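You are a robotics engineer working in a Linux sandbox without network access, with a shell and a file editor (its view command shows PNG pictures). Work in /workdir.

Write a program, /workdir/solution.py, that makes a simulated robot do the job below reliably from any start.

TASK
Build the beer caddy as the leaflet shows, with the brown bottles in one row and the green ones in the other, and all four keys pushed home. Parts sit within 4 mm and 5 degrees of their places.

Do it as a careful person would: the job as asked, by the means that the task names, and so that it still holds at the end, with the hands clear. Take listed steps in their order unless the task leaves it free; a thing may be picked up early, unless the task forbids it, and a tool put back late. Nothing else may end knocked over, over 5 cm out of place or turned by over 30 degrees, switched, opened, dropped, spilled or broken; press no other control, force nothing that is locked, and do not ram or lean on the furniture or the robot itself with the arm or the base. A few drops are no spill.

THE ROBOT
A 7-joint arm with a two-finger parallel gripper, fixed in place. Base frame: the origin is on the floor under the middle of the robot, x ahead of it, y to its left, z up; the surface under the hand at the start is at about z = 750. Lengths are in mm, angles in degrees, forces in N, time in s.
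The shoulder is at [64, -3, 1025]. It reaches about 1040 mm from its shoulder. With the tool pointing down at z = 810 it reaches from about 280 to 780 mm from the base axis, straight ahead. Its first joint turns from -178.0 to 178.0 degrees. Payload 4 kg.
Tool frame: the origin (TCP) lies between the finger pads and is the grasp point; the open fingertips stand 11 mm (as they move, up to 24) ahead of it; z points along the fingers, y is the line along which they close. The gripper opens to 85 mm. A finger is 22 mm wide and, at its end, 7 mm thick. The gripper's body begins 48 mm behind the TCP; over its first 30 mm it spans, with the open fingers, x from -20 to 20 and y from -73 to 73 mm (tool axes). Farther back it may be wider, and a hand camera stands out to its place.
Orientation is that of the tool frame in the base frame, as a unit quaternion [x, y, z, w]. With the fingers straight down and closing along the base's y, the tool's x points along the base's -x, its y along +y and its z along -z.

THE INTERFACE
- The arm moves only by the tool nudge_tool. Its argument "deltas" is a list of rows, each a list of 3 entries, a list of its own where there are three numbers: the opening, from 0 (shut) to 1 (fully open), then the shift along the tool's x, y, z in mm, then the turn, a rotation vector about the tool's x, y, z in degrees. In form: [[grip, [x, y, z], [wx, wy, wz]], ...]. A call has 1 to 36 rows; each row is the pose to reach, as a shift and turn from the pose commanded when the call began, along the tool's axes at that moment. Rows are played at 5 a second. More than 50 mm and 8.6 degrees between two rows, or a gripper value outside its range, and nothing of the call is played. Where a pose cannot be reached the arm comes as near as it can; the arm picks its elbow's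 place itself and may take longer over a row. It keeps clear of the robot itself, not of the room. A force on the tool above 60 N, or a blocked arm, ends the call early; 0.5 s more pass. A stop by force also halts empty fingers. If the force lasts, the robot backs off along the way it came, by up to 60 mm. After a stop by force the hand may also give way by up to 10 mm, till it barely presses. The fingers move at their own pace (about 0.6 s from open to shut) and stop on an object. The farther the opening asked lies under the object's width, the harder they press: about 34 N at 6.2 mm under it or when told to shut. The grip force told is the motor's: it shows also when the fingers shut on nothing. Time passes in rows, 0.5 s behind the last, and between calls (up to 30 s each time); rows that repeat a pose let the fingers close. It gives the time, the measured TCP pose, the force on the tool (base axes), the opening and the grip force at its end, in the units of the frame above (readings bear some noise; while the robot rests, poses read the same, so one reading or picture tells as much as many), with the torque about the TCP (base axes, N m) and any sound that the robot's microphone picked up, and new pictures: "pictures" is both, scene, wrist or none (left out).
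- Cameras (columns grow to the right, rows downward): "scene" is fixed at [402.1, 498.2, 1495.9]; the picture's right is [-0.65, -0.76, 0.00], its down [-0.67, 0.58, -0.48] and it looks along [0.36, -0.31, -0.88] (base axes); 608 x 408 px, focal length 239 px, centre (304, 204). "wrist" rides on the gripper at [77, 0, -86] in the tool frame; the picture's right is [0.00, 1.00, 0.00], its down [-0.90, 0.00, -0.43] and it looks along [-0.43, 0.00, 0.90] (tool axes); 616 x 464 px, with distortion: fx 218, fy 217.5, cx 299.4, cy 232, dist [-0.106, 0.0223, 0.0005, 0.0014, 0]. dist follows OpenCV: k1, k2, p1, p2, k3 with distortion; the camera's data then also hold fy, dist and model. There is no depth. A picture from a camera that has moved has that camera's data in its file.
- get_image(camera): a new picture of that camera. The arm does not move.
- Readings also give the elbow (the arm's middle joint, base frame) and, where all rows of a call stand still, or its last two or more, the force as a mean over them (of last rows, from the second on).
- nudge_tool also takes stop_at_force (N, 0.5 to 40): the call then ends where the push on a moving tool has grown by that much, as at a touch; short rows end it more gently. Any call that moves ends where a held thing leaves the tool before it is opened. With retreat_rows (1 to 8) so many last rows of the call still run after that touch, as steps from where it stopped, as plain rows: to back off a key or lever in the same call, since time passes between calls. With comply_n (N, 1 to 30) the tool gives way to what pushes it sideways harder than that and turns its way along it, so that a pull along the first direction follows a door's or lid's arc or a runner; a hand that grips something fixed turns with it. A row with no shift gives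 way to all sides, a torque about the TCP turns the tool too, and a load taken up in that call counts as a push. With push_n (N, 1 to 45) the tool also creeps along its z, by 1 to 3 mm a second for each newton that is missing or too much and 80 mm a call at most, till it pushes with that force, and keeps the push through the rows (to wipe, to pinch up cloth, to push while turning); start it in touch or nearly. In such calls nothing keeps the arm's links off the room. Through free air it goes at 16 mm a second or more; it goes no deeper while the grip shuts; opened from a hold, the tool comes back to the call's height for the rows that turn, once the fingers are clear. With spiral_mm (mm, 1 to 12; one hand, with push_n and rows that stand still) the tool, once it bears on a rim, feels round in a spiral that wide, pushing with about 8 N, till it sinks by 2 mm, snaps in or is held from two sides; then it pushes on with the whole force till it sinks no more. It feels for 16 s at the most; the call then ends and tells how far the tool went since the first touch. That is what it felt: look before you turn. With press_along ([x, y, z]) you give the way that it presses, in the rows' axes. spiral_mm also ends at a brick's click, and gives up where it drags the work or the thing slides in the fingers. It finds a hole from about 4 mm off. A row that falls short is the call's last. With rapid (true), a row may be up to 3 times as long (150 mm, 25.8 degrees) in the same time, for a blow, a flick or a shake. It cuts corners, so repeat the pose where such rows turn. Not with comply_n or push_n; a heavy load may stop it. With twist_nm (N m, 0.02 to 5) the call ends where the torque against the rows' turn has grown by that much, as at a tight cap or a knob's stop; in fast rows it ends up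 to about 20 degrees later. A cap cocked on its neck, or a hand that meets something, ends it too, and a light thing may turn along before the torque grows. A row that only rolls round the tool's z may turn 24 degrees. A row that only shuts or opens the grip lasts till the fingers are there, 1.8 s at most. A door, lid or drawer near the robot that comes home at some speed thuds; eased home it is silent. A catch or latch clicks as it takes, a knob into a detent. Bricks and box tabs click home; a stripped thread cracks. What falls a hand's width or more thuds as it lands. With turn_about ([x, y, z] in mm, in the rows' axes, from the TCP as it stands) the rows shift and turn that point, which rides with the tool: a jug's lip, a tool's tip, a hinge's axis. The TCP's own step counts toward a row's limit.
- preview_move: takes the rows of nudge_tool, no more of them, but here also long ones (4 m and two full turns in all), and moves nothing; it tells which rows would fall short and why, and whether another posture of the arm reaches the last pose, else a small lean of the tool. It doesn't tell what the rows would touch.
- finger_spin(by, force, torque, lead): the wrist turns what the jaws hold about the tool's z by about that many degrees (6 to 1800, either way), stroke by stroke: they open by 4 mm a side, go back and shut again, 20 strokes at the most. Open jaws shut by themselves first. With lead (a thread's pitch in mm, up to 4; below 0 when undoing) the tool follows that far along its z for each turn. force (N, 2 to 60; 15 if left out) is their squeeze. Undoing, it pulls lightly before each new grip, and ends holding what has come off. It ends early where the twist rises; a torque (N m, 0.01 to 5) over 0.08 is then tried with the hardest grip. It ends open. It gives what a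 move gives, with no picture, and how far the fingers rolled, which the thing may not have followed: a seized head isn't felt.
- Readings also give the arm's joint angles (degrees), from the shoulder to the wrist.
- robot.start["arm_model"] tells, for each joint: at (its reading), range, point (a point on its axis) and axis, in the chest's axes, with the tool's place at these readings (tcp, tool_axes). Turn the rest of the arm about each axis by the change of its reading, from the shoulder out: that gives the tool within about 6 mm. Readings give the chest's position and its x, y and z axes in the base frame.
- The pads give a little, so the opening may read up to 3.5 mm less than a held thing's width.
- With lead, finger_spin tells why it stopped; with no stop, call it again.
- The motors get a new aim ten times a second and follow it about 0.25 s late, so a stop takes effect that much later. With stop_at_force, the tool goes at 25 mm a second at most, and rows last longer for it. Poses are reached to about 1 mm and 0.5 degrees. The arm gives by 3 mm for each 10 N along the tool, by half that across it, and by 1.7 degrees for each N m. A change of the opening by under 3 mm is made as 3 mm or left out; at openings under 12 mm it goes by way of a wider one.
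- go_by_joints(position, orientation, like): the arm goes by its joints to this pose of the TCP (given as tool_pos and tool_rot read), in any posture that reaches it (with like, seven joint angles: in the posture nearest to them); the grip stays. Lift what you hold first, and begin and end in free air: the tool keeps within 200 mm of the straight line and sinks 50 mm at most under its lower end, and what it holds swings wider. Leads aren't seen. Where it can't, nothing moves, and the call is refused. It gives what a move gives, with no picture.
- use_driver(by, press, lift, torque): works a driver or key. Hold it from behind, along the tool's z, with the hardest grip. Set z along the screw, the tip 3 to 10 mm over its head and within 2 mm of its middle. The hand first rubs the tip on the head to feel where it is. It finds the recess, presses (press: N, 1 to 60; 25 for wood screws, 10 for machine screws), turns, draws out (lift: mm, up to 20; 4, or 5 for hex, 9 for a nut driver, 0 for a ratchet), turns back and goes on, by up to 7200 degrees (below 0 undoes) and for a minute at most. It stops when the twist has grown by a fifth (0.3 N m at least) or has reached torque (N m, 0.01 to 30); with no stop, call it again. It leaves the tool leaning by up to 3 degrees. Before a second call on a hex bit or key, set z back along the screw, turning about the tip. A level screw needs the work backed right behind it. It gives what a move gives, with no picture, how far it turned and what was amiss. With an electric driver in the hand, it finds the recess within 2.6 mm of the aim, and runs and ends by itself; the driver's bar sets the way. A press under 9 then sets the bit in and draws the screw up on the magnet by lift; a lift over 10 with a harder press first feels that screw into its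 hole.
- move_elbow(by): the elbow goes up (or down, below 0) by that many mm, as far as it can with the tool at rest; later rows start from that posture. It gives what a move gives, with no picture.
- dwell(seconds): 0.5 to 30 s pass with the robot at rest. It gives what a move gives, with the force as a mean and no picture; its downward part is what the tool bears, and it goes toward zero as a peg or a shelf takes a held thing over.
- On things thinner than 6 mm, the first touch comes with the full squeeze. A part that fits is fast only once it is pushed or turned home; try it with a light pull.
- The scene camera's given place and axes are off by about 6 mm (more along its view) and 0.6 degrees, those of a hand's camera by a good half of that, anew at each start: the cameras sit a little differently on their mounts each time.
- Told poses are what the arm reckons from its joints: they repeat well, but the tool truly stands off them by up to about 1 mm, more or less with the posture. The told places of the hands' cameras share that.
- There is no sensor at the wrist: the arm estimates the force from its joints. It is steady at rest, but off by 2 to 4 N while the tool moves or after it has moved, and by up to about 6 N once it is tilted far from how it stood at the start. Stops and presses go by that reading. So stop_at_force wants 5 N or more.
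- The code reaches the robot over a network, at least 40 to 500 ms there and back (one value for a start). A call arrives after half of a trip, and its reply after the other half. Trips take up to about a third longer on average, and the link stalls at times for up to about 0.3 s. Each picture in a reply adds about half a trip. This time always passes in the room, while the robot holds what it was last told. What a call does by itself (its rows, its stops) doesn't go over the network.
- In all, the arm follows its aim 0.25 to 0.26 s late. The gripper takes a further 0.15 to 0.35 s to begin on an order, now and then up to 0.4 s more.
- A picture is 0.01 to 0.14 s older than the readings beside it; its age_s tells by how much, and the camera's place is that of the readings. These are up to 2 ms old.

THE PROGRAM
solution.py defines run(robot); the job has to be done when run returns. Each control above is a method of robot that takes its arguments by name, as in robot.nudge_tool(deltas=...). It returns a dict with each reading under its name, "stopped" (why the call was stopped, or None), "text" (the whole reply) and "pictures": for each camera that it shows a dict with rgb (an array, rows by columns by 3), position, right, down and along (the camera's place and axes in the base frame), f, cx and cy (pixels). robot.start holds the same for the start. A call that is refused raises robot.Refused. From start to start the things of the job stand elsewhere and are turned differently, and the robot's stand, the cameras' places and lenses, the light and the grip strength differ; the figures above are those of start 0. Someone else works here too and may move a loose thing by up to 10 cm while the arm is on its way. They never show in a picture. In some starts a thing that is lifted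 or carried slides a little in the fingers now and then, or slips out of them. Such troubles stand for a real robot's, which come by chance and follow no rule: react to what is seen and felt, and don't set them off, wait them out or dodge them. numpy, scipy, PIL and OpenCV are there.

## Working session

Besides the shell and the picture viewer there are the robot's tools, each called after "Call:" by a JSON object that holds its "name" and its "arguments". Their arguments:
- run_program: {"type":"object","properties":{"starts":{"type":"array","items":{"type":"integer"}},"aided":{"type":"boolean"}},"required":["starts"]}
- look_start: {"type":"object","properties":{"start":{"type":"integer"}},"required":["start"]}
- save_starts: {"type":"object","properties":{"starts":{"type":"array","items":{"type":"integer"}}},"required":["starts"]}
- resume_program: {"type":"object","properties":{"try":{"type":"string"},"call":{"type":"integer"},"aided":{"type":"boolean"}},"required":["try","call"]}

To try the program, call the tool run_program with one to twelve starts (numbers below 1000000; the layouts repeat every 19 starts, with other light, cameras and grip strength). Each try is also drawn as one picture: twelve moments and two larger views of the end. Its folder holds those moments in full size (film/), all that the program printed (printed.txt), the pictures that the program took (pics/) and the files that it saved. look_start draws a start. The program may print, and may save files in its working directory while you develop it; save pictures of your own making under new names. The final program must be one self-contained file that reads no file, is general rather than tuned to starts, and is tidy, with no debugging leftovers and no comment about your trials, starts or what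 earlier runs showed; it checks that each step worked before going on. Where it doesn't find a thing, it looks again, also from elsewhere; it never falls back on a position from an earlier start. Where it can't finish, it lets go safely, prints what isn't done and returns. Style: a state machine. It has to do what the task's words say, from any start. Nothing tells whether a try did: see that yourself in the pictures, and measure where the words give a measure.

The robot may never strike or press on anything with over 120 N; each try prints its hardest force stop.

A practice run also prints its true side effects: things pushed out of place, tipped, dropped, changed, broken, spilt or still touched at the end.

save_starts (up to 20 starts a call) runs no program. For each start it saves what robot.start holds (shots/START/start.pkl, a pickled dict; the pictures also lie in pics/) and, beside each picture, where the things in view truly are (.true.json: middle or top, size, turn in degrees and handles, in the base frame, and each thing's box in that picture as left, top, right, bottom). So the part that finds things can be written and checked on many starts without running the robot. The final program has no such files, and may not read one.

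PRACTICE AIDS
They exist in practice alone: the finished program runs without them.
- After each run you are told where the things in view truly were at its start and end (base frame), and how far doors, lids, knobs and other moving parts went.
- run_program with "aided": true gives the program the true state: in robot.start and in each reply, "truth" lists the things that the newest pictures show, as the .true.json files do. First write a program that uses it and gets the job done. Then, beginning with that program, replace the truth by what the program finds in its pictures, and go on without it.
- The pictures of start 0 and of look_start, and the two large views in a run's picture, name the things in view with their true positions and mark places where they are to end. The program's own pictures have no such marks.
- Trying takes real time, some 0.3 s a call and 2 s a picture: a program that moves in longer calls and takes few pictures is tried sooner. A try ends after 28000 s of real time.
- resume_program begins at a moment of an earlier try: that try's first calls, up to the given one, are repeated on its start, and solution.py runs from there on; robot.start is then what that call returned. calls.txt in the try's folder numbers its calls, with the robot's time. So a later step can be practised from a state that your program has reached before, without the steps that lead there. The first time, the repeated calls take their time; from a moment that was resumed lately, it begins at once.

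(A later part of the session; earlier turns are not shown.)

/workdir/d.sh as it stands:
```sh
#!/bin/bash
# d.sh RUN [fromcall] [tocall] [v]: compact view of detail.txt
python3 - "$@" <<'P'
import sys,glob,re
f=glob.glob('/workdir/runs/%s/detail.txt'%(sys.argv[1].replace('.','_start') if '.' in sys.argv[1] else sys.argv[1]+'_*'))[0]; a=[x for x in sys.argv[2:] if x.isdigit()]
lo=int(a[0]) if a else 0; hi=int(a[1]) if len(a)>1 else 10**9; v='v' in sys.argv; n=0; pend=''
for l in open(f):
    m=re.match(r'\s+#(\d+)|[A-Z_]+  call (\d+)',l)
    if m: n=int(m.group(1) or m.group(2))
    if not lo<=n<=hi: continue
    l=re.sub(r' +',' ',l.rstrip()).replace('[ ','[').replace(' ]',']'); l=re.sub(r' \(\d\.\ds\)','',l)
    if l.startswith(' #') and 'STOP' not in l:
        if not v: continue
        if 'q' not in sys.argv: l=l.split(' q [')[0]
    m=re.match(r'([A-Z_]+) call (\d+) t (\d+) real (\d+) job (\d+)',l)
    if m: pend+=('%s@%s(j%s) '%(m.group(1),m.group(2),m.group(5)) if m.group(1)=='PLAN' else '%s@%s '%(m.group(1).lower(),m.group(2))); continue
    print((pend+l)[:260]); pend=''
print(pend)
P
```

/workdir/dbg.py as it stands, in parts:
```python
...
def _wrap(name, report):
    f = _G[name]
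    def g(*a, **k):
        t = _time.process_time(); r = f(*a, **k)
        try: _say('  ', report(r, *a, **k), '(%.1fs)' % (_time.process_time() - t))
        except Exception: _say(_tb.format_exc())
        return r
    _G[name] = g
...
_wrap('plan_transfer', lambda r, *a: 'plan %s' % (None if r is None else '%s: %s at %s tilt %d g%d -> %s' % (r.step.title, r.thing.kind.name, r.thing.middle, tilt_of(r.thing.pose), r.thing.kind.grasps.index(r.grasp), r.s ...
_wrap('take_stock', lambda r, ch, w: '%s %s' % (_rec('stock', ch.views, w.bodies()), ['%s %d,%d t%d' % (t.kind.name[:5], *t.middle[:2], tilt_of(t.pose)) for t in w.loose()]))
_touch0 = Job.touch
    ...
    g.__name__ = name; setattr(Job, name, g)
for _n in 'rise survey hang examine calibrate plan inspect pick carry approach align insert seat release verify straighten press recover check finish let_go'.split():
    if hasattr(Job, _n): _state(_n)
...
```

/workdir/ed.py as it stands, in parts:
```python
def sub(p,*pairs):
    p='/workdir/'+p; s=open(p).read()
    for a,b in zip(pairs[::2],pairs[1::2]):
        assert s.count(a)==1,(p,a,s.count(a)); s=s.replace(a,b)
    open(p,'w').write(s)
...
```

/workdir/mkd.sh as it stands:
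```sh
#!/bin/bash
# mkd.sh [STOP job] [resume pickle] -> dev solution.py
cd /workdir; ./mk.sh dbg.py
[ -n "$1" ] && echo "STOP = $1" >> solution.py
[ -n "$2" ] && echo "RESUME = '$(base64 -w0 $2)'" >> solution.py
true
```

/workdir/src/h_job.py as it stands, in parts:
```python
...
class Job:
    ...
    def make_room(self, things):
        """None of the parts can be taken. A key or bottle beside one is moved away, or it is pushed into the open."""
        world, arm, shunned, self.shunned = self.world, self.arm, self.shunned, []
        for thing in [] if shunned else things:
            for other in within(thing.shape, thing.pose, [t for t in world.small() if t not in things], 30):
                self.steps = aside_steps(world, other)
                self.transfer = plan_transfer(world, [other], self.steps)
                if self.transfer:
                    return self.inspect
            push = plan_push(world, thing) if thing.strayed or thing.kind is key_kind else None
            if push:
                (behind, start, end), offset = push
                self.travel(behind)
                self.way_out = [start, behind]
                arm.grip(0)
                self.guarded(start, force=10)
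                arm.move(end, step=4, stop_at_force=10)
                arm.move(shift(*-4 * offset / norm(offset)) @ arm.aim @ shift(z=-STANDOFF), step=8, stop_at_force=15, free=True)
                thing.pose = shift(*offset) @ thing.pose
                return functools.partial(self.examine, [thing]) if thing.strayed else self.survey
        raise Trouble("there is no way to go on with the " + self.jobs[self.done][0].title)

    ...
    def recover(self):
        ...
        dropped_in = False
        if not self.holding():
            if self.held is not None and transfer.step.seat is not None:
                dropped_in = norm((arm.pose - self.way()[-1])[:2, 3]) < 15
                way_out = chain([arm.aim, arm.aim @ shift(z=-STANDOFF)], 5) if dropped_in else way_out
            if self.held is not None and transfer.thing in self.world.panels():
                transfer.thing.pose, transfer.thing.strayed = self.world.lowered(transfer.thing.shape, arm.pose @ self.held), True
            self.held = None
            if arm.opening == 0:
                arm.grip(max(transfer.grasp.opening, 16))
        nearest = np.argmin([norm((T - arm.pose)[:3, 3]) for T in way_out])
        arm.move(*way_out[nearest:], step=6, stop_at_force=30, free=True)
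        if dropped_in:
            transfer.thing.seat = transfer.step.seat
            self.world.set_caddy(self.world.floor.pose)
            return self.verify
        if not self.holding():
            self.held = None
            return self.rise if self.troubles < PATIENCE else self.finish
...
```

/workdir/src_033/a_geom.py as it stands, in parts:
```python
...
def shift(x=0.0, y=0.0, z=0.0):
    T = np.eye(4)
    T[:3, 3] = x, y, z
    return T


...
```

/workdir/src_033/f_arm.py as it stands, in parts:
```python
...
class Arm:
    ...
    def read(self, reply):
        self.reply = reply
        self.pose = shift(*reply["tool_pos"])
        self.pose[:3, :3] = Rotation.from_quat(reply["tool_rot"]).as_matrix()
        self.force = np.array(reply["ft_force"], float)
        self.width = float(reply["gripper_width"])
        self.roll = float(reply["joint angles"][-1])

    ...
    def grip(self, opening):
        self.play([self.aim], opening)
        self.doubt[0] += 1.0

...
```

```bash
cd /workdir && python3 - <<'E'
exec(open('ed.py').read())
sub('src/h_job.py','''                thing.pose = shift(*offset) @ thing.pose
''','''                arm.grip(16)
                thing.pose = shift(*offset) @ thing.pose
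''','''            if arm.opening == 0:
                arm.grip(max(transfer.grasp.opening, 16))
''','''            if arm.opening == 0 and transfer:
                arm.grip(max(transfer.grasp.opening, 16))
''')
sub('dbg.py',"'rise survey hang examine","'rise make_room survey hang examine")
sub('dbg.py',"_wrap('take_stock'","_wrap('plan_push', lambda r, w, th: 'push %s %s %s' % (th.kind.name, th.middle, r and r[1]))\n_wrap('take_stock'")
E
cat rs.sh; ./rs.sh 033.82 182_plan 4
```

```text
#!/bin/bash
# rs.sh RUN[.start] CALL_STATE STOP : build for resume
cd /workdir; r=${1/./_start}; [[ $1 == *.* ]] || r="$1_*"; ./mkd.sh ${3:-None} $(ls runs/$r/st/$2*.pkl | head -1)
2863 solution.py
```

Call:
{"name": "resume_program", "arguments": {"try": "033_start82", "call": 182, "aided": true}}

```text
start 82: the program ran to its end; ended at 703 s after 76 calls; force stops 0; side effects: none; picture: runs/034_start82/film.png
truly, at the start (base frame, mm): caddy floor middle [416.0, -146.0, 763.0], turned 29.0 degrees; caddy end middle [506.0, -536.0, 892.0], turned -89.0 degrees; caddy side middle [504.0, -448.0, 798.0], turned 1.0 degrees; short divider middle [421.0, -318.0, 788.0], turned -89.0 degrees; caddy end middle [505.0, -492.0, 892.0], turned -89.0 degrees; caddy side middle [503.0, -404.0, 798.0], turned 1.0 degrees; short divider middle [581.0, -314.0, 788.0], turned -89.0 degrees; long divider middle [502.0, -360.0, 790.0], turned 1.0 degrees; caddy handle middle [480.0, 171.0, 778.0], turned 0.0 degrees; wedge key middle [351.0, 84.0, 772.0], turned 0.0 degrees; wedge key middle [426.0, 247.0, 780.0], turned 154.0 degrees; wedge key middle [469.0, 91.0, 780.0], turned -32.0 degrees; wedge key middle [662.0, 175.0, 772.0], turned 97.0 degrees;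 amber ale bottle middle [375.0, 240.0, 853.0], turned -90.0 degrees; amber ale bottle middle [480.0, 240.0, 853.0], turned -90.0 degrees; amber ale bottle middle [615.0, 239.0, 853.0], turned 176.0 degrees
truly, at the end (base frame, mm): caddy floor middle [469.0, -113.0, 763.0], turned 90.0 degrees; caddy end middle [470.0, -215.0, 884.0], turned -90.0 degrees; caddy side middle [504.0, -448.0, 798.0], turned 1.0 degrees; short divider middle [421.0, -318.0, 788.0], turned -89.0 degrees; caddy end middle [469.0, -10.0, 884.0], turned -90.0 degrees; caddy side middle [503.0, -404.0, 798.0], turned 1.0 degrees; short divider middle [581.0, -314.0, 788.0], turned -89.0 degrees; long divider middle [502.0, -360.0, 790.0], turned 1.0 degrees; caddy handle middle [480.0, 171.0, 778.0], turned 0.0 degrees; wedge key middle [469.0, -228.0, 776.0], turned 90.0 degrees; wedge key middle [426.0, 247.0, 780.0], turned 154.0 degrees; wedge key middle [669.0, -251.0, 757.0], turned -167.0 degrees; amber ale bottle middle [375.0, 240.0, 853.0], turned -90.0 degrees; amber ale bottle middle [480.0, 240.0, 853.0], turned -90.0 degrees; amber ale bottle middle [615.0, 239.0, 853.0], turned 176.0 degrees; pale ale bottle middle [375.0, 327.0, 853.0], turned -90.0 degrees
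Not done: side, side, long divider, short divider, short divider, brown bottle, brown bottle, brown bottle, green bottle, green bottle, green bottle, handle into one end, handle into the other end, handle key, handle key
END job 4 calls 258 t 702 real 250
```

```bash
cd /workdir && ./d.sh 034 | head -12 | cut -c1-200; ./rs.sh 031.69 288_plan 6
```

```text
PLAN@182(j3)  plan None
 plan None
make_room@182  push key [554.3 -281.2 757.] [117.2 25.6 0.]
survey@190  UNEXPECTED wedge key [669.0, -251.0, 757.0] yaw -167.0 tilt 90 off 5
 check_panels []
 [0] key pic 206 score 0.72 at [426.9 247.3 780.] z [0. 0. 100.] T-est [0.7 0.6 0.] yaw 0.9 tilt 0/0.0
 [1] key pic 206 score 0.84 at [351.8 84. 772.] z [0. 0. 100.] T-est [0.8 -0. 0.] yaw -0.1 tilt 0/0.0
 [2] key pic 206 score 1.05 at [669.8 -251.2 757.] z [-100. 0. 0.] T-est [0. -0.3 0.7] yaw 2.4 tilt 90/90.0
 [3] stock pic 206 ['handl 480,171 t0', 'short 421,-318 t0', 'short 581,-314 t0', 'long 502,-360 t0', 'side 503,-404 t0', 'side 504,-448 t0', 'brown 615,239 t0', 'brown 480,239 t0', 'brown 375,240 t0'
examine@206 PLAN@206(j3)  plan set down the key: key at [351.8 84. 772.] tilt 0 g105 -> [555. 475. 750.]
inspect@206  [4] key pic 211 score 0.95 at [351.7 84.4 772.] z [0. 0. 100.] T-est [-0.7 -0.4 0.] yaw -1.9 tilt 0/0.0
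pick@211  [5] refit pic 214 key d [0.2 -0.7 1.3] sh 0.66 n 39 T-est [0.9 -0.3 0.] yaw -3.2 tilt 0/0.0
2863 solution.py
```

Call:
{"name": "resume_program", "arguments": {"try": "031_start69", "call": 288, "aided": true}}

```text
start 69: the program ran to its end; ended at 1268 s after 171 calls; force stops 0; side effects: none; picture: runs/035_start69/film.png
truly, at the start (base frame, mm): caddy floor middle [575.0, -36.0, 763.0], turned 1.0 degrees; caddy end middle [515.0, -487.0, 892.0], turned -90.0 degrees; caddy side middle [515.0, -399.0, 798.0], turned 0.0 degrees; short divider middle [435.0, -267.0, 788.0], turned -90.0 degrees; caddy end middle [515.0, -443.0, 892.0], turned -90.0 degrees; caddy side middle [515.0, -355.0, 798.0], turned 0.0 degrees; short divider middle [595.0, -267.0, 788.0], turned -90.0 degrees; long divider middle [515.0, -311.0, 790.0], turned 0.0 degrees; caddy handle middle [512.0, 226.0, 778.0], turned -5.0 degrees; wedge key middle [505.0, 173.0, 780.0], turned -122.0 degrees; wedge key middle [417.0, 114.0, 757.0], turned 44.0 degrees; wedge key middle [604.0, 179.0, 780.0], turned -62.0 degrees; wedge key middle [747.0, 141.0, 772.0], turned 140.0 degrees; amber ale bottle middle [397.0, 299.0, 853.0], turned 28.0 degrees; amber ale bottle middle [517.0, 295.0, 853.0], turned -95.0 degrees; amber ale bottle middle [634.0, 281.0, 853.0], turned -35.0 degrees
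truly, at the end (base frame, mm): caddy floor middle [497.0, -50.0, 763.0], turned 80.0 degrees; caddy end middle [479.0, -151.0, 884.0], turned -100.0 degrees; caddy side middle [431.0, -38.0, 825.0], turned -100.0 degrees; short divider middle [435.0, -267.0, 788.0], turned -90.0 degrees; caddy end middle [516.0, 50.0, 884.0], turned -100.0 degrees; caddy side middle [564.0, -63.0, 825.0], turned -100.0 degrees; short divider middle [595.0, -267.0, 788.0], turned -90.0 degrees; long divider middle [515.0, -311.0, 790.0], turned 0.0 degrees; caddy handle middle [512.0, 226.0, 778.0], turned -5.0 degrees; wedge key middle [417.0, 114.0, 757.0], turned 44.0 degrees; wedge key middle [604.0, 179.0, 780.0], turned -62.0 degrees; wedge key middle [476.0, -164.0, 776.0], turned 80.0 degrees; amber ale bottle middle [397.0, 299.0, 853.0], turned 28.0 degrees; amber ale bottle middle [517.0, 295.0, 853.0], turned -95.0 degrees; amber ale bottle middle [634.0, 281.0, 853.0], turned -35.0 degrees; pale ale bottle middle [388.0, 389.0, 853.0], turned 5.0 degrees
Trouble: the side is not where it was
Not done: long divider, short divider, short divider, brown bottle, brown bottle, brown bottle, green bottle, green bottle, green bottle, handle into one end, handle into the other end, handle key, handle key
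END job 6 calls 459 t 1268 real 631
```

```bash
cd /workdir && ./d.sh 035 | cut -c1-230 | head -50
```

```text
PLAN@288(j4)  plan None
 plan None
make_room@288  push side [517.6 -375.2 805.7] [120. 0. 0.]
examine@295  UNEXPECTED caddy side [641.0, -374.0, 799.0] yaw 1.0 tilt 33 off 8
 [0] panel pic 305 side at [639.8 -374.2 799.5] z [-11. 53. 84.] sh 0.83 n 915 score 1.44 T-est [1.2 -0. -0.4] yaw 0.1 tilt 33/32.6
PLAN@305(j4)  plan side: side at [514.5 -401.6 798.2] tilt 4 g0 -> [0. 67.5 35.]
inspect@305 pick@305  [1] refit pic 309 side d [-0.1 -0. -0.2 -0. 0. -0.1] sh 0.99 n 118 T-est [1.6 0.6 -0.1] yaw 0.1 tilt 4/4.0
carry@314  UNEXPECTED caddy side [641.0, -393.0, 773.0] yaw -3.0 tilt 85 off 32
 [3] slide pic 318 still y 0.4 sh 0.84 n 65 T-est [-0.7 -0.3 0.1] yaw 0.3 tilt 1/0.9
 [4] slide pic 320 still y 0.6 sh 0.87 n 65 T-est [-1.2 -0.7 -0.2] yaw -0.3 tilt 0/0.1
approach@320 align@321  [5] slide pic 322 still y 0.7 sh 0.90 n 65 T-est [-1.3 -0.8 0.2] yaw -0.3 tilt 0/0.1
 [6] hold pic 322 xzp [0.1 0.4 0.1] cad [-0.7 0.3 0.1 0.1 0.] sh 0.86 n 106 sup 0.82 T-est [-1.1 -0.8 0.5] yaw -0.4 tilt 0/0.2 | T-est [0.3 -1. -0.1]
insert@322 seat@327  touch beyond 0.6
release@330 verify@332  [7] seat pic 333 d [0.7 -0.3 -1. 0.1 0.3 0.] cad [-0.1 -0.3 -0. 0.2 0.] sh 0.99 n 136 err 0.30 T-est [-1.3 -1. 1.] yaw 0.2 tilt 0/0.3
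PLAN@333(j5)  plan put back the side: side at [639.8 -374.2 799.5] tilt 32 g34 -> [514.7 -487.3 758.]
inspect@333 pick@333  [8] refit pic 337 side d [-0. -0.6 -0.1 1.4 0.4 -0.7] sh 0.11 n 23 T-est [4.2 -29.5 -11.8] yaw -3.3 tilt 85/34.1
TROUBLE the side is not where it was
recover@337 rise@338 survey@338  [9] panel pic 356 side at [640.5 -392.7 774.5] z [-13. 99. 9.] sh 0.80 n 1143 score 1.50 T-est [0.7 -1.5 0.2] yaw -0.4 tilt 85/85.1 (21.1s)
 check_panels ['side'] (29.2s)
 [10] key pic 356 score 1.03 at [415.7 114. 757.] z [-100. 0. 0.] T-est [-0. 1.3 -0.2] yaw -38.0 tilt 90/90.0
 [11] key pic 356 score 0.72 at [603.1 179.5 780.] z [0. 0. 100.] T-est [-0.9 -0.6 0.] yaw -1.5 tilt 0/0.0
 [12] stock pic 356 ['handl 511,226 t0', 'short 434,-267 t0', 'short 594,-267 t0', 'long 514,-311 t0', 'side 640,-392 t85', 'brown 632,280 t0', 'brown 516,294 t0', 'brown 396,299 t0', 'green 628,372 t0', 'green 506,386 t0', 'green
examine@356  [13] panel pic 366 side at [640.3 -392.8 773.7] z [-13. 99. 10.] sh 0.81 n 2058 score 2.06 T-est [0.8 -0.6 0.1] yaw -0.2 tilt 85/84.3
PLAN@366(j5)  plan set down the side: side at [640.3 -392.8 773.7] tilt 84 g496 -> [694.5 -106. 754.5]
inspect@366 pick@366  [14] refit pic 370 side d [-0.1 0.1 -0.1 0.5 0.3 -0.1] sh 0.91 n 179 T-est [0.8 -0.6 0.2] yaw -0.2 tilt 85/84.7
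carry@375  [16] slide pic 379 still y 0.9 sh 0.81 n 179 T-est [0. -0.1 -0.7] yaw 0.4 tilt 97/96.8
 [17] slide pic 381 still y 0.5 sh 0.72 n 179 T-est [0.3 -0.1 -0.6] yaw 0.0 tilt 91/90.2
approach@381 align@382  [18] slide pic 383 still y 0.6 sh 0.90 n 179 T-est [0.8 -0.3 -0.6] yaw 0.6 tilt 90/89.9
 [19] hold pic 383 xzp [0.6 0.4 -0.1] cad [-0.2 2. -0.6 -0.1 0.] sh 0.90 n 139 sup 0.83 T-est [0.2 -0.2 -0.7] yaw 0.6 tilt 90/89.9 | T-est [0.6 -2.3 0.6]
insert@383 seat@384  touch beyond 0.0
release@387 examine@389  [20] panel pic 397 side at [654.5 -98.9 754.8] z [0. 100. 0.] sh 0.91 n 856 score 1.57 T-est [0.1 -0.8 -0.5] yaw 0.5 tilt 90/89.9
PLAN@397(j5)  plan put back the side: side at [654.5 -98.9 754.8] tilt 89 g202 -> [554.9 -487.4 880.]
inspect@397 pick@397  [21] refit pic 401 side d [0.3 -0.4 0.2] sh 0.97 n 177 T-est [-0.3 -0.8 -0.2] yaw 0.3 tilt 90/89.9
carry@406  [23] slide pic 408 still y -0.1 sh 0.89 n 179 T-est [-0.1 -0.8 -0.] yaw -0.6 tilt 93/92.6
 [24] slide pic 410 still y 0.2 sh 0.89 n 179 T-est [-0. -0.4 -0.8] yaw -9.1 tilt 90/90.1
approach@410 align@411  [25] slide pic 412 still y 0.0 sh 0.85 n 179 T-est [-1. -0.6 -0.7] yaw 30.3 tilt 90/90.0
 [26] hold pic 412 xzp [0.2 0.9 0.1] cad [0. 0. 0. 0. 0.] sh 0.84 n 115 sup 0.67 T-est [-0.2 -0.1 -0.7] yaw 39.5 tilt 90/90.0 | T-est [0.4 -0.3 0.]
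insert@412 seat@417  touch beyond 0.1
release@420 examine@422  UNEXPECTED caddy side [516.0, -509.0, 879.0] yaw -90.0 tilt 90 off 22
 [27] panel pic 431 side at [514.8 -509.2 878.6] z [98. 19. 0.] sh 0.87 n 915 score 1.53 T-est [0.4 0.3 -1.2] yaw -0.1 tilt 90/89.9 (20.2s)
PLAN@431(j5)  plan side: side at [514.8 -509.2 878.6] tilt 89 g1 -> [0. -67.5 35.]
inspect@431 pick@431  [28] refit pic 436 side d [0.2 -0.1 -0.2 0. 0.5 0.1] sh 0.93 n 123 T-est [0.5 0.5 -1.] yaw -2.6 tilt 90/89.5
carry@441  [30] slide pic 444 still y 0.2 sh 0.86 n 65 T-est [0.4 -0.8 -0.1] yaw 0.6 tilt 3/2.6
 [31] slide pic 446 still y 0.5 sh 0.86 n 65 T-est [0.8 -0.6 -0.8] yaw 0.1 tilt 1/0.4
approach@446 align@447  [32] slide pic 448 still y 0.6 sh 0.80 n 65 T-est [0.5 -1.4 -0.5] yaw 0.1 tilt 1/0.3
 [33] hold pic 448 xzp [0.3 0.6 0.1] cad [-0.5 0.6 -0. -0.1 0.] sh 0.90 n 109 sup 0.83 T-est [0.7 -1.4 0.] yaw 0.1 tilt 1/0.4 | T-est [0.9 -0.9 0.]
insert@448 seat@453  touch beyond -0.1
release@456 verify@458  [34] seat pic 459 d [0.8 -0.3 -1.1 0.1 -0.3 -0.] cad [-0.1 -0.3 0.3 -0.1 0.] sh 1.00 n 136 err 0.34 T-est [-0.3 -1.1 0.8] yaw 0.5 tilt 0/0.4
PLAN@459(j6) 
```

```bash
cd /workdir && python3 - <<'E'
exec(open('ed.py').read())
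sub('src/h_job.py','''        world, arm, shunned, self.shunned = self.world, self.arm, self.shunned, []
        for thing in [] if shunned else things:
''','''        world, arm = self.world, self.arm
        things, self.shunned = [t for t in things if t.seat is None and not self.shunned], []
        for thing in things:
''')
E
./mkd.sh
```

```text
2864 solution.py
```

Call:
{"name": "run_program", "arguments": {"starts": [86,87,88,89,90,91,92,93,94,95,96,97], "aided": true}}

```text
start 86: the program ran to its end; ended at 1991 s after 764 calls; force stops 0; side effects: none; picture: runs/036_start86/film.png
truly, at the start (base frame, mm): caddy floor middle [372.0, -136.0, 763.0], turned 3.0 degrees; caddy end middle [409.0, -520.0, 892.0], turned -103.0 degrees; caddy side middle [428.0, -434.0, 798.0], turned -13.0 degrees; short divider middle [379.0, -287.0, 788.0], turned -103.0 degrees; caddy end middle [418.0, -477.0, 892.0], turned -103.0 degrees; caddy side middle [438.0, -391.0, 798.0], turned -13.0 degrees; short divider middle [535.0, -323.0, 788.0], turned -103.0 degrees; long divider middle [447.0, -348.0, 790.0], turned -13.0 degrees; caddy handle middle [430.0, 171.0, 778.0], turned 0.0 degrees; wedge key middle [429.0, 97.0, 780.0], turned 159.0 degrees; wedge key middle [257.0, 244.0, 772.0], turned 3.0 degrees; wedge key middle [507.0, 129.0, 780.0], turned 129.0 degrees; wedge key middle [628.0, 131.0, 772.0], turned -153.0 degrees; amber ale bottle middle [325.0, 240.0, 853.0], turned -90.0 degrees; amber ale bottle middle [430.0, 240.0, 853.0], turned -90.0 degrees; amber ale bottle middle [555.0, 235.0, 853.0], turned -94.0 degrees
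truly, at the end (base frame, mm): caddy floor middle [521.0, -95.0, 763.0], turned 90.0 degrees; caddy end middle [521.0, -198.0, 884.0], turned 90.0 degrees; caddy side middle [589.0, -96.0, 825.0], turned 90.0 degrees; short divider middle [521.0, -128.0, 806.0], turned -90.0 degrees; caddy end middle [522.0, 6.0, 884.0], turned -90.0 degrees; caddy side middle [453.0, -95.0, 825.0], turned 90.0 degrees; short divider middle [521.0, -62.0, 806.0], turned -90.0 degrees; caddy handle middle [521.0, -95.0, 996.0], turned 90.0 degrees; wedge key middle [520.0, -211.0, 776.0], turned -91.0 degrees; wedge key middle [522.0, 21.0, 1004.0], turned 90.0 degrees; wedge key middle [522.0, 21.0, 776.0], turned -90.0 degrees; wedge key middle [521.0, -211.0, 1004.0], turned 89.0 degrees; amber ale bottle middle [487.0, -159.0, 871.0], turned -149.0 degrees; amber ale bottle middle [489.0, -94.0, 871.0], turned -120.0 degrees; amber ale bottle middle [488.0, -29.0, 871.0], turned -125.0 degrees; pale ale bottle middle [553.0, -96.0, 871.0], turned 164.0 degrees
Trouble: the end has slipped out
Trouble: the end is not in its place
Trouble: the hand touched something
END job 19 calls 764 t 1991 real 3476

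start 87: the program ran to its end; ended at 1705 s after 622 calls; force stops 0; side effects: none; picture: runs/036_start87/film.png
truly, at the start (base frame, mm): caddy floor middle [490.0, -80.0, 763.0], turned 5.0 degrees; caddy end middle [502.0, -519.0, 892.0], turned -87.0 degrees; caddy side middle [497.0, -432.0, 798.0], turned 3.0 degrees; short divider middle [409.0, -304.0, 788.0], turned -87.0 degrees; caddy end middle [499.0, -475.0, 892.0], turned -87.0 degrees; caddy side middle [494.0, -388.0, 798.0], turned 3.0 degrees; short divider middle [569.0, -295.0, 788.0], turned -87.0 degrees; long divider middle [492.0, -344.0, 790.0], turned 3.0 degrees; caddy handle middle [480.0, 171.0, 778.0], turned 0.0 degrees; wedge key middle [280.0, 254.0, 757.0], turned -20.0 degrees; wedge key middle [440.0, 117.0, 782.0], turned -90.0 degrees; wedge key middle [313.0, 158.0, 772.0], turned 91.0 degrees; wedge key middle [668.0, 184.0, 772.0], turned -152.0 degrees; amber ale bottle middle [560.0, 99.0, 853.0], turned 47.0 degrees; amber ale bottle middle [464.0, 239.0, 853.0], turned 127.0 degrees; amber ale bottle middle [585.0, 240.0, 853.0], turned -90.0 degrees
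truly, at the end (base frame, mm): caddy floor middle [445.0, -95.0, 763.0], turned -89.0 degrees; caddy end middle [443.0, 7.0, 884.0], turned -89.0 degrees; caddy side middle [377.0, -96.0, 825.0], turned 91.0 degrees; caddy end middle [447.0, -197.0, 884.0], turned -89.0 degrees; caddy side middle [513.0, -93.0, 825.0], turned 91.0 degrees; caddy handle middle [445.0, -96.0, 996.0], turned 91.0 degrees; wedge key middle [443.0, 20.0, 1004.0], turned -89.0 degrees; wedge key middle [446.0, -212.0, 1004.0], turned 91.0 degrees; wedge key middle [447.0, -211.0, 776.0], turned 91.0 degrees; wedge key middle [443.0, 22.0, 776.0], turned -89.0 degrees; amber ale bottle middle [477.0, -29.0, 871.0], turned 34.0 degrees; amber ale bottle middle [479.0, -159.0, 871.0], turned 70.0 degrees; amber ale bottle middle [478.0, -94.0, 871.0], turned -134.0 degrees; pale ale bottle middle [409.0, -29.0, 871.0], turned 104.0 degrees; pale ale bottle middle [412.0, -159.0, 871.0], turned -23.0 degrees; pale ale bottle middle [411.0, -97.0, 871.0], turned 52.0 degrees
END job 19 calls 622 t 1704 real 2889

start 88: the program ran to its end; ended at 2207 s after 781 calls; force stops 0; side effects: none; picture: runs/036_start88/film.png
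truly, at the start (base frame, mm): caddy floor middle [575.0, -36.0, 763.0], turned 1.0 degrees; caddy end middle [515.0, -487.0, 892.0], turned -90.0 degrees; caddy side middle [515.0, -399.0, 798.0], turned 0.0 degrees; short divider middle [435.0, -267.0, 788.0], turned -90.0 degrees; caddy end middle [515.0, -443.0, 892.0], turned -90.0 degrees; caddy side middle [515.0, -355.0, 798.0], turned 0.0 degrees; short divider middle [595.0, -267.0, 788.0], turned -90.0 degrees; long divider middle [515.0, -311.0, 790.0], turned 0.0 degrees; caddy handle middle [512.0, 226.0, 778.0], turned -5.0 degrees; wedge key middle [505.0, 173.0, 780.0], turned -122.0 degrees; wedge key middle [417.0, 114.0, 757.0], turned 44.0 degrees; wedge key middle [604.0, 179.0, 780.0], turned -62.0 degrees; wedge key middle [747.0, 141.0, 772.0], turned 140.0 degrees; amber ale bottle middle [397.0, 299.0, 853.0], turned 28.0 degrees; amber ale bottle middle [517.0, 295.0, 853.0], turned -95.0 degrees; amber ale bottle middle [634.0, 281.0, 853.0], turned -35.0 degrees
truly, at the end (base frame, mm): caddy floor middle [493.0, -55.0, 763.0], turned 81.0 degrees; caddy end middle [478.0, -155.0, 884.0], turned -99.0 degrees; caddy side middle [560.0, -65.0, 825.0], turned 81.0 degrees; short divider middle [488.0, -87.0, 806.0], turned -98.0 degrees; caddy end middle [509.0, 46.0, 884.0], turned -99.0 degrees; caddy side middle [426.0, -44.0, 825.0], turned 81.0 degrees; short divider middle [499.0, -23.0, 806.0], turned -99.0 degrees; long divider middle [494.0, -55.0, 803.0], turned 81.0 degrees; caddy handle middle [493.0, -55.0, 996.0], turned -99.0 degrees; wedge key middle [510.0, 59.0, 776.0], turned -97.0 degrees; wedge key middle [510.0, 59.0, 1004.0], turned -99.0 degrees; wedge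 key middle [475.0, -170.0, 1004.0], turned 81.0 degrees; wedge key middle [476.0, -170.0, 776.0], turned -100.0 degrees; amber ale bottle middle [461.0, -49.0, 871.0], turned -26.0 degrees; amber ale bottle middle [450.0, -114.0, 871.0], turned -133.0 degrees; amber ale bottle middle [469.0, 15.0, 871.0], turned -58.0 degrees
Trouble: the key is not where it was
Trouble: the arm was stopped on its way
END job 19 calls 781 t 2207 real 3559

start 89: the program ran to its end; ended at 1793 s after 666 calls; force stops 0; side effects: none; picture: runs/036_start89/film.png
truly, at the start (base frame, mm): caddy floor middle [552.0, 48.0, 763.0], turned 15.0 degrees; caddy end middle [544.0, -333.0, 892.0], turned -85.0 degrees; caddy side middle [536.0, -246.0, 798.0], turned 5.0 degrees; short divider middle [446.0, -121.0, 788.0], turned -85.0 degrees; caddy end middle [540.0, -289.0, 892.0], turned -85.0 degrees; caddy side middle [533.0, -202.0, 798.0], turned 5.0 degrees; short divider middle [605.0, -107.0, 788.0], turned -85.0 degrees; long divider middle [529.0, -158.0, 790.0], turned 5.0 degrees; caddy handle middle [527.0, 359.0, 778.0], turned -5.0 degrees; wedge key middle [498.0, 293.0, 782.0], turned -128.0 degrees; wedge key middle [360.0, 441.0, 772.0], turned -80.0 degrees; wedge key middle [352.0, 316.0, 763.0], turned -9.0 degrees; wedge key middle [747.0, 288.0, 772.0], turned -14.0 degrees; amber ale bottle middle [418.0, 453.0, 853.0], turned -15.0 degrees; amber ale bottle middle [532.0, 428.0, 853.0], turned -95.0 degrees; amber ale bottle middle [622.0, 430.0, 853.0], turned 126.0 degrees
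truly, at the end (base frame, mm): caddy floor middle [448.0, 90.0, 763.0], turned 91.0 degrees; caddy end middle [450.0, -11.0, 884.0], turned -89.0 degrees; caddy side middle [380.0, 90.0, 825.0], turned 91.0 degrees; short divider middle [449.0, 58.0, 806.0], turned -89.0 degrees; caddy end middle [446.0, 193.0, 884.0], turned -89.0 degrees; caddy side middle [516.0, 92.0, 825.0], turned 91.0 degrees; short divider middle [448.0, 124.0, 806.0], turned -88.0 degrees; caddy handle middle [448.0, 92.0, 996.0], turned 91.0 degrees; wedge key middle [450.0, -26.0, 776.0], turned 91.0 degrees; wedge key middle [450.0, -24.0, 1004.0], turned 91.0 degrees; amber ale bottle middle [415.0, 156.0, 871.0], turned -44.0 degrees; amber ale bottle middle [416.0, 26.0, 871.0], turned -134.0 degrees; amber ale bottle middle [415.0, 88.0, 871.0], turned 113.0 degrees; pale ale bottle middle [480.0, 156.0, 871.0], turned -124.0 degrees; pale ale bottle middle [482.0, 27.0, 871.0], turned -125.0 degrees; pale ale bottle middle [481.0, 93.0, 871.0], turned -64.0 degrees
Trouble: the side has slid too far in the fingers
END job 19 calls 666 t 1792 real 3030

start 90: the program ran to its end; ended at 1999 s after 792 calls; force stops 0; side effects: none; picture: runs/036_start90/film.png
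truly, at the start (base frame, mm): caddy floor middle [548.0, 17.0, 763.0], turned 92.0 degrees; caddy end middle [566.0, -422.0, 892.0], turned -85.0 degrees; caddy side middle [559.0, -334.0, 798.0], turned 5.0 degrees; short divider middle [469.0, -209.0, 788.0], turned -85.0 degrees; caddy end middle [562.0, -378.0, 892.0], turned -85.0 degrees; caddy side middle [555.0, -290.0, 798.0], turned 5.0 degrees; short divider middle [628.0, -196.0, 788.0], turned -85.0 degrees; long divider middle [552.0, -247.0, 790.0], turned 5.0 degrees; caddy handle middle [530.0, 271.0, 778.0], turned 0.0 degrees; wedge key middle [400.0, 175.0, 762.0], turned 6.0 degrees; wedge key middle [451.0, 200.0, 780.0], turned -137.0 degrees; wedge key middle [532.0, 208.0, 780.0], turned -170.0 degrees; wedge key middle [717.0, 221.0, 757.0], turned -22.0 degrees; amber ale bottle middle [385.0, 355.0, 853.0], turned 81.0 degrees; amber ale bottle middle [530.0, 340.0, 853.0], turned -90.0 degrees; amber ale bottle middle [635.0, 340.0, 853.0], turned -90.0 degrees
truly, at the end (base frame, mm): caddy floor middle [520.0, 5.0, 763.0], turned 91.0 degrees; caddy end middle [521.0, -97.0, 884.0], turned -89.0 degrees; caddy side middle [588.0, 6.0, 825.0], turned 91.0 degrees; short divider middle [521.0, -29.0, 806.0], turned -89.0 degrees; caddy end middle [519.0, 108.0, 884.0], turned -89.0 degrees; caddy side middle [453.0, 5.0, 825.0], turned 91.0 degrees; short divider middle [521.0, 37.0, 806.0], turned -90.0 degrees; long divider middle [521.0, 5.0, 803.0], turned 91.0 degrees; caddy handle middle [520.0, 6.0, 996.0], turned 91.0 degrees; wedge key middle [518.0, 121.0, 1004.0], turned 91.0 degrees; wedge key middle [521.0, -111.0, 776.0], turned 91.0 degrees; wedge key middle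 [521.0, -111.0, 1004.0], turned -89.0 degrees; amber ale bottle middle [487.0, 71.0, 871.0], turned 37.0 degrees; amber ale bottle middle [487.0, -60.0, 871.0], turned -134.0 degrees; amber ale bottle middle [487.0, 4.0, 871.0], turned -119.0 degrees; pale ale bottle middle [553.0, 70.0, 871.0], turned -137.0 degrees
Trouble: the hand touched something
Trouble: the side has slid too far in the fingers
Trouble: the key is not where it was
END job 19 calls 792 t 1999 real 3452

start 91: the program ran to its end; ended at 1787 s after 688 calls; force stops 0; side effects: none; picture: runs/036_start91/film.png
truly, at the start (base frame, mm): caddy floor middle [473.0, 92.0, 763.0], turned 165.0 degrees; caddy end middle [480.0, -380.0, 892.0], turned -90.0 degrees; caddy side middle [480.0, -292.0, 798.0], turned 0.0 degrees; short divider middle [400.0, -160.0, 788.0], turned -90.0 degrees; caddy end middle [480.0, -336.0, 892.0], turned -90.0 degrees; caddy side middle [480.0, -248.0, 798.0], turned 0.0 degrees; short divider middle [560.0, -160.0, 788.0], turned -90.0 degrees; long divider middle [480.0, -204.0, 790.0], turned 0.0 degrees; caddy handle middle [465.0, 330.0, 778.0], turned -3.0 degrees; wedge key middle [315.0, 204.0, 757.0], turned -59.0 degrees; wedge key middle [429.0, 243.0, 772.0], turned 80.0 degrees; wedge key middle [387.0, 257.0, 780.0], turned -26.0 degrees; wedge key middle [644.0, 219.0, 772.0], turned 54.0 degrees; amber ale bottle middle [375.0, 394.0, 853.0], turned -108.0 degrees; amber ale bottle middle [469.0, 399.0, 853.0], turned -93.0 degrees; amber ale bottle middle [546.0, 390.0, 853.0], turned -157.0 degrees
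truly, at the end (base frame, mm): caddy floor middle [448.0, 59.0, 763.0], turned -89.0 degrees; caddy end middle [446.0, 161.0, 884.0], turned -89.0 degrees; caddy side middle [516.0, 61.0, 825.0], turned 91.0 degrees; short divider middle [448.0, 93.0, 806.0], turned -88.0 degrees; caddy end middle [450.0, -43.0, 884.0], turned -89.0 degrees; caddy side middle [380.0, 58.0, 825.0], turned 91.0 degrees; short divider middle [450.0, 26.0, 806.0], turned -89.0 degrees; caddy handle middle [448.0, 59.0, 996.0], turned -89.0 degrees; wedge key middle [451.0, -56.0, 1004.0], turned -89.0 degrees; wedge key middle [446.0, 175.0, 1004.0], turned 91.0 degrees; wedge key middle [450.0, -57.0, 776.0], turned 91.0 degrees; amber ale bottle middle [480.0, 125.0, 871.0], turned -152.0 degrees; amber ale bottle middle [482.0, 60.0, 871.0], turned -126.0 degrees; amber ale bottle middle [483.0, -5.0, 871.0], turned 159.0 degrees; pale ale bottle middle [416.0, -6.0, 871.0], turned -110.0 degrees; pale ale bottle middle [415.0, 123.0, 871.0], turned 175.0 degrees
Trouble: the arm was stopped on its way
END job 19 calls 688 t 1787 real 3225

start 92: the program ran to its end; ended at 1866 s after 747 calls; force stops 0; side effects: none; picture: runs/036_start92/film.png
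truly, at the start (base frame, mm): caddy floor middle [606.0, -31.0, 763.0], turned 24.0 degrees; caddy end middle [611.0, -453.0, 892.0], turned -85.0 degrees; caddy side middle [604.0, -365.0, 798.0], turned 5.0 degrees; short divider middle [513.0, -240.0, 788.0], turned -85.0 degrees; caddy end middle [607.0, -409.0, 892.0], turned -85.0 degrees; caddy side middle [600.0, -321.0, 798.0], turned 5.0 degrees; short divider middle [672.0, -227.0, 788.0], turned -85.0 degrees; long divider middle [596.0, -277.0, 790.0], turned 5.0 degrees; caddy handle middle [580.0, 230.0, 778.0], turned -3.0 degrees; wedge key middle [392.0, 171.0, 757.0], turned 17.0 degrees; wedge key middle [535.0, 156.0, 782.0], turned 117.0 degrees; wedge key middle [584.0, 191.0, 780.0], turned 172.0 degrees; wedge key middle [722.0, 126.0, 772.0], turned 90.0 degrees; amber ale bottle middle [479.0, 304.0, 853.0], turned -93.0 degrees; amber ale bottle middle [618.0, 285.0, 853.0], turned -1.0 degrees; amber ale bottle middle [688.0, 293.0, 853.0], turned -93.0 degrees
truly, at the end (base frame, mm): caddy floor middle [496.0, -27.0, 763.0], turned -89.0 degrees; caddy end middle [495.0, 75.0, 884.0], turned -89.0 degrees; caddy side middle [428.0, -27.0, 825.0], turned 91.0 degrees; short divider middle [497.0, -59.0, 806.0], turned -88.0 degrees; caddy end middle [497.0, -129.0, 884.0], turned -89.0 degrees; caddy side middle [564.0, -26.0, 825.0], turned 91.0 degrees; short divider middle [496.0, 6.0, 806.0], turned -89.0 degrees; long divider middle [496.0, -26.0, 803.0], turned 91.0 degrees; caddy handle middle [496.0, -27.0, 996.0], turned 91.0 degrees; wedge key middle [494.0, 89.0, 1004.0], turned -89.0 degrees; wedge key middle [497.0, -143.0, 1004.0], turned 91.0 degrees; wedge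 key middle [494.0, 90.0, 776.0], turned -89.0 degrees; wedge key middle [497.0, -143.0, 776.0], turned 91.0 degrees; amber ale bottle middle [530.0, -89.0, 871.0], turned -141.0 degrees; amber ale bottle middle [528.0, 40.0, 871.0], turned -16.0 degrees; amber ale bottle middle [530.0, -26.0, 871.0], turned -116.0 degrees
Trouble: the arm was stopped on its way
Trouble: the hand touched something
END job 19 calls 747 t 1866 real 3308

start 93: the program ran to its end; ended at 1859 s after 696 calls; force stops 0; side effects: none; picture: runs/036_start93/film.png
truly, at the start (base frame, mm): caddy floor middle [465.0, -90.0, 763.0], turned -1.0 degrees; caddy end middle [561.0, -534.0, 892.0], turned -85.0 degrees; caddy side middle [553.0, -447.0, 798.0], turned 5.0 degrees; short divider middle [461.0, -323.0, 788.0], turned -85.0 degrees; caddy end middle [557.0, -491.0, 892.0], turned -85.0 degrees; caddy side middle [549.0, -403.0, 798.0], turned 5.0 degrees; short divider middle [620.0, -308.0, 788.0], turned -85.0 degrees; long divider middle [545.0, -359.0, 790.0], turned 5.0 degrees; caddy handle middle [535.0, 181.0, 778.0], turned 1.0 degrees; wedge key middle [417.0, 124.0, 782.0], turned -89.0 degrees; wedge key middle [376.0, 252.0, 780.0], turned 26.0 degrees; wedge key middle [514.0, 102.0, 780.0], turned -35.0 degrees; wedge key middle [660.0, 71.0, 772.0], turned -169.0 degrees; amber ale bottle middle [429.0, 247.0, 853.0], turned -89.0 degrees; amber ale bottle middle [534.0, 250.0, 853.0], turned -89.0 degrees; amber ale bottle middle [639.0, 252.0, 853.0], turned -89.0 degrees
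truly, at the end (base frame, mm): caddy floor middle [446.0, -93.0, 763.0], turned -90.0 degrees; caddy end middle [445.0, 10.0, 884.0], turned -90.0 degrees; caddy side middle [378.0, -92.0, 825.0], turned 90.0 degrees; caddy end middle [447.0, -194.0, 884.0], turned -90.0 degrees; caddy side middle [514.0, -92.0, 825.0], turned 90.0 degrees; caddy handle middle [447.0, -92.0, 996.0], turned 90.0 degrees; wedge key middle [446.0, 24.0, 776.0], turned -90.0 degrees; wedge key middle [446.0, 24.0, 1004.0], turned 90.0 degrees; wedge key middle [446.0, -209.0, 776.0], turned -90.0 degrees; wedge key middle [448.0, -208.0, 1004.0], turned 90.0 degrees; amber ale bottle middle [481.0, -93.0, 871.0], turned -129.0 degrees; amber ale bottle middle [479.0, -29.0, 871.0], turned -119.0 degrees; amber ale bottle middle [479.0, -158.0, 871.0], turned -133.0 degrees; pale ale bottle middle [411.0, -28.0, 871.0], turned -134.0 degrees; pale ale bottle middle [414.0, -158.0, 871.0], turned 48.0 degrees; pale ale bottle middle [413.0, -92.0, 871.0], turned -101.0 degrees
Trouble: the hand touched something
END job 19 calls 696 t 1859 real 3097

start 94: the program ran to its end; ended at 1803 s after 711 calls; force stops 0; side effects: none; picture: runs/036_start94/film.png
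truly, at the start (base frame, mm): caddy floor middle [635.0, 54.0, 763.0], turned 81.0 degrees; caddy end middle [561.0, -381.0, 892.0], turned -92.0 degrees; caddy side middle [564.0, -293.0, 798.0], turned -2.0 degrees; short divider middle [488.0, -159.0, 788.0], turned -92.0 degrees; caddy end middle [562.0, -337.0, 892.0], turned -92.0 degrees; caddy side middle [565.0, -249.0, 798.0], turned -2.0 degrees; short divider middle [648.0, -164.0, 788.0], turned -92.0 degrees; long divider middle [567.0, -205.0, 790.0], turned -2.0 degrees; caddy handle middle [589.0, 316.0, 778.0], turned -4.0 degrees; wedge key middle [592.0, 198.0, 757.0], turned -91.0 degrees; wedge key middle [516.0, 195.0, 761.0], turned -7.0 degrees; wedge key middle [407.0, 308.0, 772.0], turned -171.0 degrees; wedge key middle [791.0, 362.0, 772.0], turned 24.0 degrees; amber ale bottle middle [508.0, 377.0, 853.0], turned 171.0 degrees; amber ale bottle middle [624.0, 381.0, 853.0], turned -94.0 degrees; amber ale bottle middle [698.0, 378.0, 853.0], turned -94.0 degrees
truly, at the end (base frame, mm): caddy floor middle [497.0, 47.0, 763.0], turned 90.0 degrees; caddy end middle [496.0, -55.0, 884.0], turned -90.0 degrees; caddy side middle [565.0, 46.0, 825.0], turned 90.0 degrees; short divider middle [497.0, 14.0, 806.0], turned -90.0 degrees; caddy end middle [498.0, 148.0, 884.0], turned -90.0 degrees; caddy side middle [430.0, 47.0, 825.0], turned -90.0 degrees; short divider middle [498.0, 80.0, 806.0], turned -91.0 degrees; long divider middle [497.0, 47.0, 803.0], turned -90.0 degrees; caddy handle middle [497.0, 48.0, 996.0], turned 90.0 degrees; wedge key middle [497.0, 164.0, 1004.0], turned -91.0 degrees; wedge key middle [497.0, -69.0, 776.0], turned -90.0 degrees; wedge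 key middle [496.0, -69.0, 1004.0], turned -91.0 degrees; amber ale bottle middle [463.0, 113.0, 871.0], turned 140.0 degrees; amber ale bottle middle [464.0, -18.0, 871.0], turned -154.0 degrees; amber ale bottle middle [465.0, 47.0, 871.0], turned -94.0 degrees; pale ale bottle middle [528.0, 111.0, 871.0], turned 20.0 degrees
END job 19 calls 711 t 1803 real 3035

start 95: the program ran to its end; ended at 1695 s after 660 calls; force stops 0; side effects: none; picture: runs/036_start95/film.png
truly, at the start (base frame, mm): caddy floor middle [512.0, 131.0, 763.0], turned 25.0 degrees; caddy end middle [528.0, -337.0, 892.0], turned -95.0 degrees; caddy side middle [536.0, -250.0, 798.0], turned -5.0 degrees; short divider middle [468.0, -111.0, 788.0], turned -95.0 degrees; caddy end middle [532.0, -294.0, 892.0], turned -95.0 degrees; caddy side middle [540.0, -206.0, 798.0], turned -5.0 degrees; short divider middle [627.0, -125.0, 788.0], turned -95.0 degrees; long divider middle [544.0, -162.0, 790.0], turned -5.0 degrees; caddy handle middle [528.0, 378.0, 778.0], turned 1.0 degrees; wedge key middle [545.0, 341.0, 780.0], turned 67.0 degrees; wedge key middle [439.0, 284.0, 772.0], turned -126.0 degrees; wedge key middle [448.0, 329.0, 780.0], turned 47.0 degrees; wedge key middle [717.0, 402.0, 772.0], turned -33.0 degrees; amber ale bottle middle [447.0, 447.0, 853.0], turned -144.0 degrees; amber ale bottle middle [527.0, 447.0, 853.0], turned -89.0 degrees; amber ale bottle middle [632.0, 448.0, 853.0], turned -89.0 degrees
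truly, at the end (base frame, mm): caddy floor middle [522.0, 100.0, 763.0], turned 80.0 degrees; caddy end middle [504.0, -1.0, 884.0], turned -100.0 degrees; caddy side middle [455.0, 111.0, 825.0], turned -100.0 degrees; short divider middle [516.0, 68.0, 806.0], turned -100.0 degrees; caddy end middle [539.0, 201.0, 884.0], turned -100.0 degrees; caddy side middle [588.0, 88.0, 825.0], turned -100.0 degrees; short divider middle [528.0, 133.0, 806.0], turned -100.0 degrees; long divider middle [522.0, 101.0, 803.0], turned 80.0 degrees; caddy handle middle [521.0, 100.0, 996.0], turned 80.0 degrees; wedge key middle [501.0, -14.0, 1004.0], turned -100.0 degrees; wedge key middle [542.0, 214.0, 776.0], turned 80.0 degrees; wedge key middle [542.0, 214.0, 1004.0], turned 80.0 degrees; amber ale bottle middle [499.0, 170.0, 871.0], turned 176.0 degrees; amber ale bottle middle [478.0, 41.0, 871.0], turned -159.0 degrees; amber ale bottle middle [489.0, 107.0, 871.0], turned -114.0 degrees; pale ale bottle middle [564.0, 158.0, 871.0], turned -157.0 degrees
Trouble: the floor is not where it was
END job 19 calls 660 t 1695 real 2885

start 96: the program ran to its end; ended at 1675 s after 620 calls; force stops 0; side effects: none; picture: runs/036_start96/film.png
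truly, at the start (base frame, mm): caddy floor middle [518.0, -25.0, 763.0], turned -30.0 degrees; caddy end middle [488.0, -414.0, 892.0], turned -85.0 degrees; caddy side middle [480.0, -327.0, 798.0], turned 5.0 degrees; short divider middle [390.0, -201.0, 788.0], turned -85.0 degrees; caddy end middle [484.0, -370.0, 892.0], turned -85.0 degrees; caddy side middle [477.0, -283.0, 798.0], turned 5.0 degrees; short divider middle [549.0, -188.0, 788.0], turned -85.0 degrees; long divider middle [473.0, -239.0, 790.0], turned 5.0 degrees; caddy handle middle [502.0, 276.0, 778.0], turned -1.0 degrees; wedge key middle [573.0, 316.0, 780.0], turned 153.0 degrees; wedge key middle [335.0, 255.0, 772.0], turned 88.0 degrees; wedge key middle [572.0, 163.0, 757.0], turned -53.0 degrees; wedge key middle [621.0, 170.0, 772.0], turned -37.0 degrees; amber ale bottle middle [407.0, 338.0, 853.0], turned -73.0 degrees; amber ale bottle middle [503.0, 345.0, 853.0], turned -91.0 degrees; amber ale bottle middle [639.0, 344.0, 853.0], turned 72.0 degrees
truly, at the end (base frame, mm): caddy floor middle [420.0, 10.0, 763.0], turned -90.0 degrees; caddy end middle [420.0, -92.0, 884.0], turned -90.0 degrees; caddy side middle [352.0, 10.0, 825.0], turned 90.0 degrees; short divider middle [420.0, -22.0, 806.0], turned -91.0 degrees; caddy end middle [420.0, 112.0, 884.0], turned -90.0 degrees; caddy side middle [488.0, 10.0, 825.0], turned 90.0 degrees; short divider middle [420.0, 44.0, 806.0], turned -89.0 degrees; long divider middle [420.0, 10.0, 803.0], turned 90.0 degrees; caddy handle middle [420.0, 8.0, 996.0], turned -90.0 degrees; wedge key middle [419.0, 124.0, 1004.0], turned 90.0 degrees; wedge key middle [420.0, -107.0, 1004.0], turned 91.0 degrees; wedge key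 middle [420.0, 126.0, 776.0], turned -90.0 degrees; amber ale bottle middle [387.0, -55.0, 871.0], turned -118.0 degrees; amber ale bottle middle [386.0, 75.0, 871.0], turned -121.0 degrees; amber ale bottle middle [387.0, 10.0, 871.0], turned 42.0 degrees; pale ale bottle middle [453.0, 77.0, 871.0], turned -137.0 degrees
END job 19 calls 620 t 1675 real 2750

start 97: the program ran to its end; ended at 1825 s after 747 calls; force stops 0; side effects: none; picture: runs/036_start97/film.png
truly, at the start (base frame, mm): caddy floor middle [513.0, -92.0, 763.0], turned 36.0 degrees; caddy end middle [505.0, -488.0, 892.0], turned -88.0 degrees; caddy side middle [502.0, -400.0, 798.0], turned 2.0 degrees; short divider middle [418.0, -271.0, 788.0], turned -88.0 degrees; caddy end middle [504.0, -444.0, 892.0], turned -88.0 degrees; caddy side middle [501.0, -356.0, 798.0], turned 2.0 degrees; short divider middle [577.0, -265.0, 788.0], turned -88.0 degrees; long divider middle [499.0, -312.0, 790.0], turned 2.0 degrees; caddy handle middle [480.0, 221.0, 778.0], turned 0.0 degrees; wedge key middle [564.0, 115.0, 761.0], turned 20.0 degrees; wedge key middle [398.0, 186.0, 780.0], turned 94.0 degrees; wedge key middle [520.0, 167.0, 782.0], turned -90.0 degrees; wedge key middle [637.0, 116.0, 772.0], turned 5.0 degrees; amber ale bottle middle [375.0, 290.0, 853.0], turned -90.0 degrees; amber ale bottle middle [480.0, 290.0, 853.0], turned -90.0 degrees; amber ale bottle middle [762.0, 295.0, 777.0], turned 84.0 degrees
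truly, at the end (base frame, mm): caddy floor middle [447.0, -49.0, 763.0], turned 90.0 degrees; caddy end middle [447.0, -151.0, 884.0], turned -90.0 degrees; caddy side middle [515.0, -50.0, 825.0], turned 90.0 degrees; caddy end middle [448.0, 53.0, 884.0], turned -90.0 degrees; caddy side middle [379.0, -49.0, 825.0], turned 90.0 degrees; caddy handle middle [447.0, -48.0, 996.0], turned 90.0 degrees; wedge key middle [448.0, 68.0, 1004.0], turned -90.0 degrees; wedge key middle [446.0, -165.0, 1004.0], turned 90.0 degrees; wedge key middle [446.0, -166.0, 776.0], turned -90.0 degrees; amber ale bottle middle [414.0, 17.0, 871.0], turned -135.0 degrees; amber ale bottle middle [413.0, -113.0, 871.0], turned -135.0 degrees; amber ale bottle middle [415.0, -48.0, 871.0], turned -24.0 degrees; pale ale bottle middle [481.0, -114.0, 871.0], turned 43.0 degrees; pale ale bottle middle [481.0, 15.0, 871.0], turned -136.0 degrees; pale ale bottle middle [479.0, -50.0, 871.0], turned -38.0 degrees
Trouble: the brown bottle is not where it was
END job 19 calls 747 t 1825 real 3153
```

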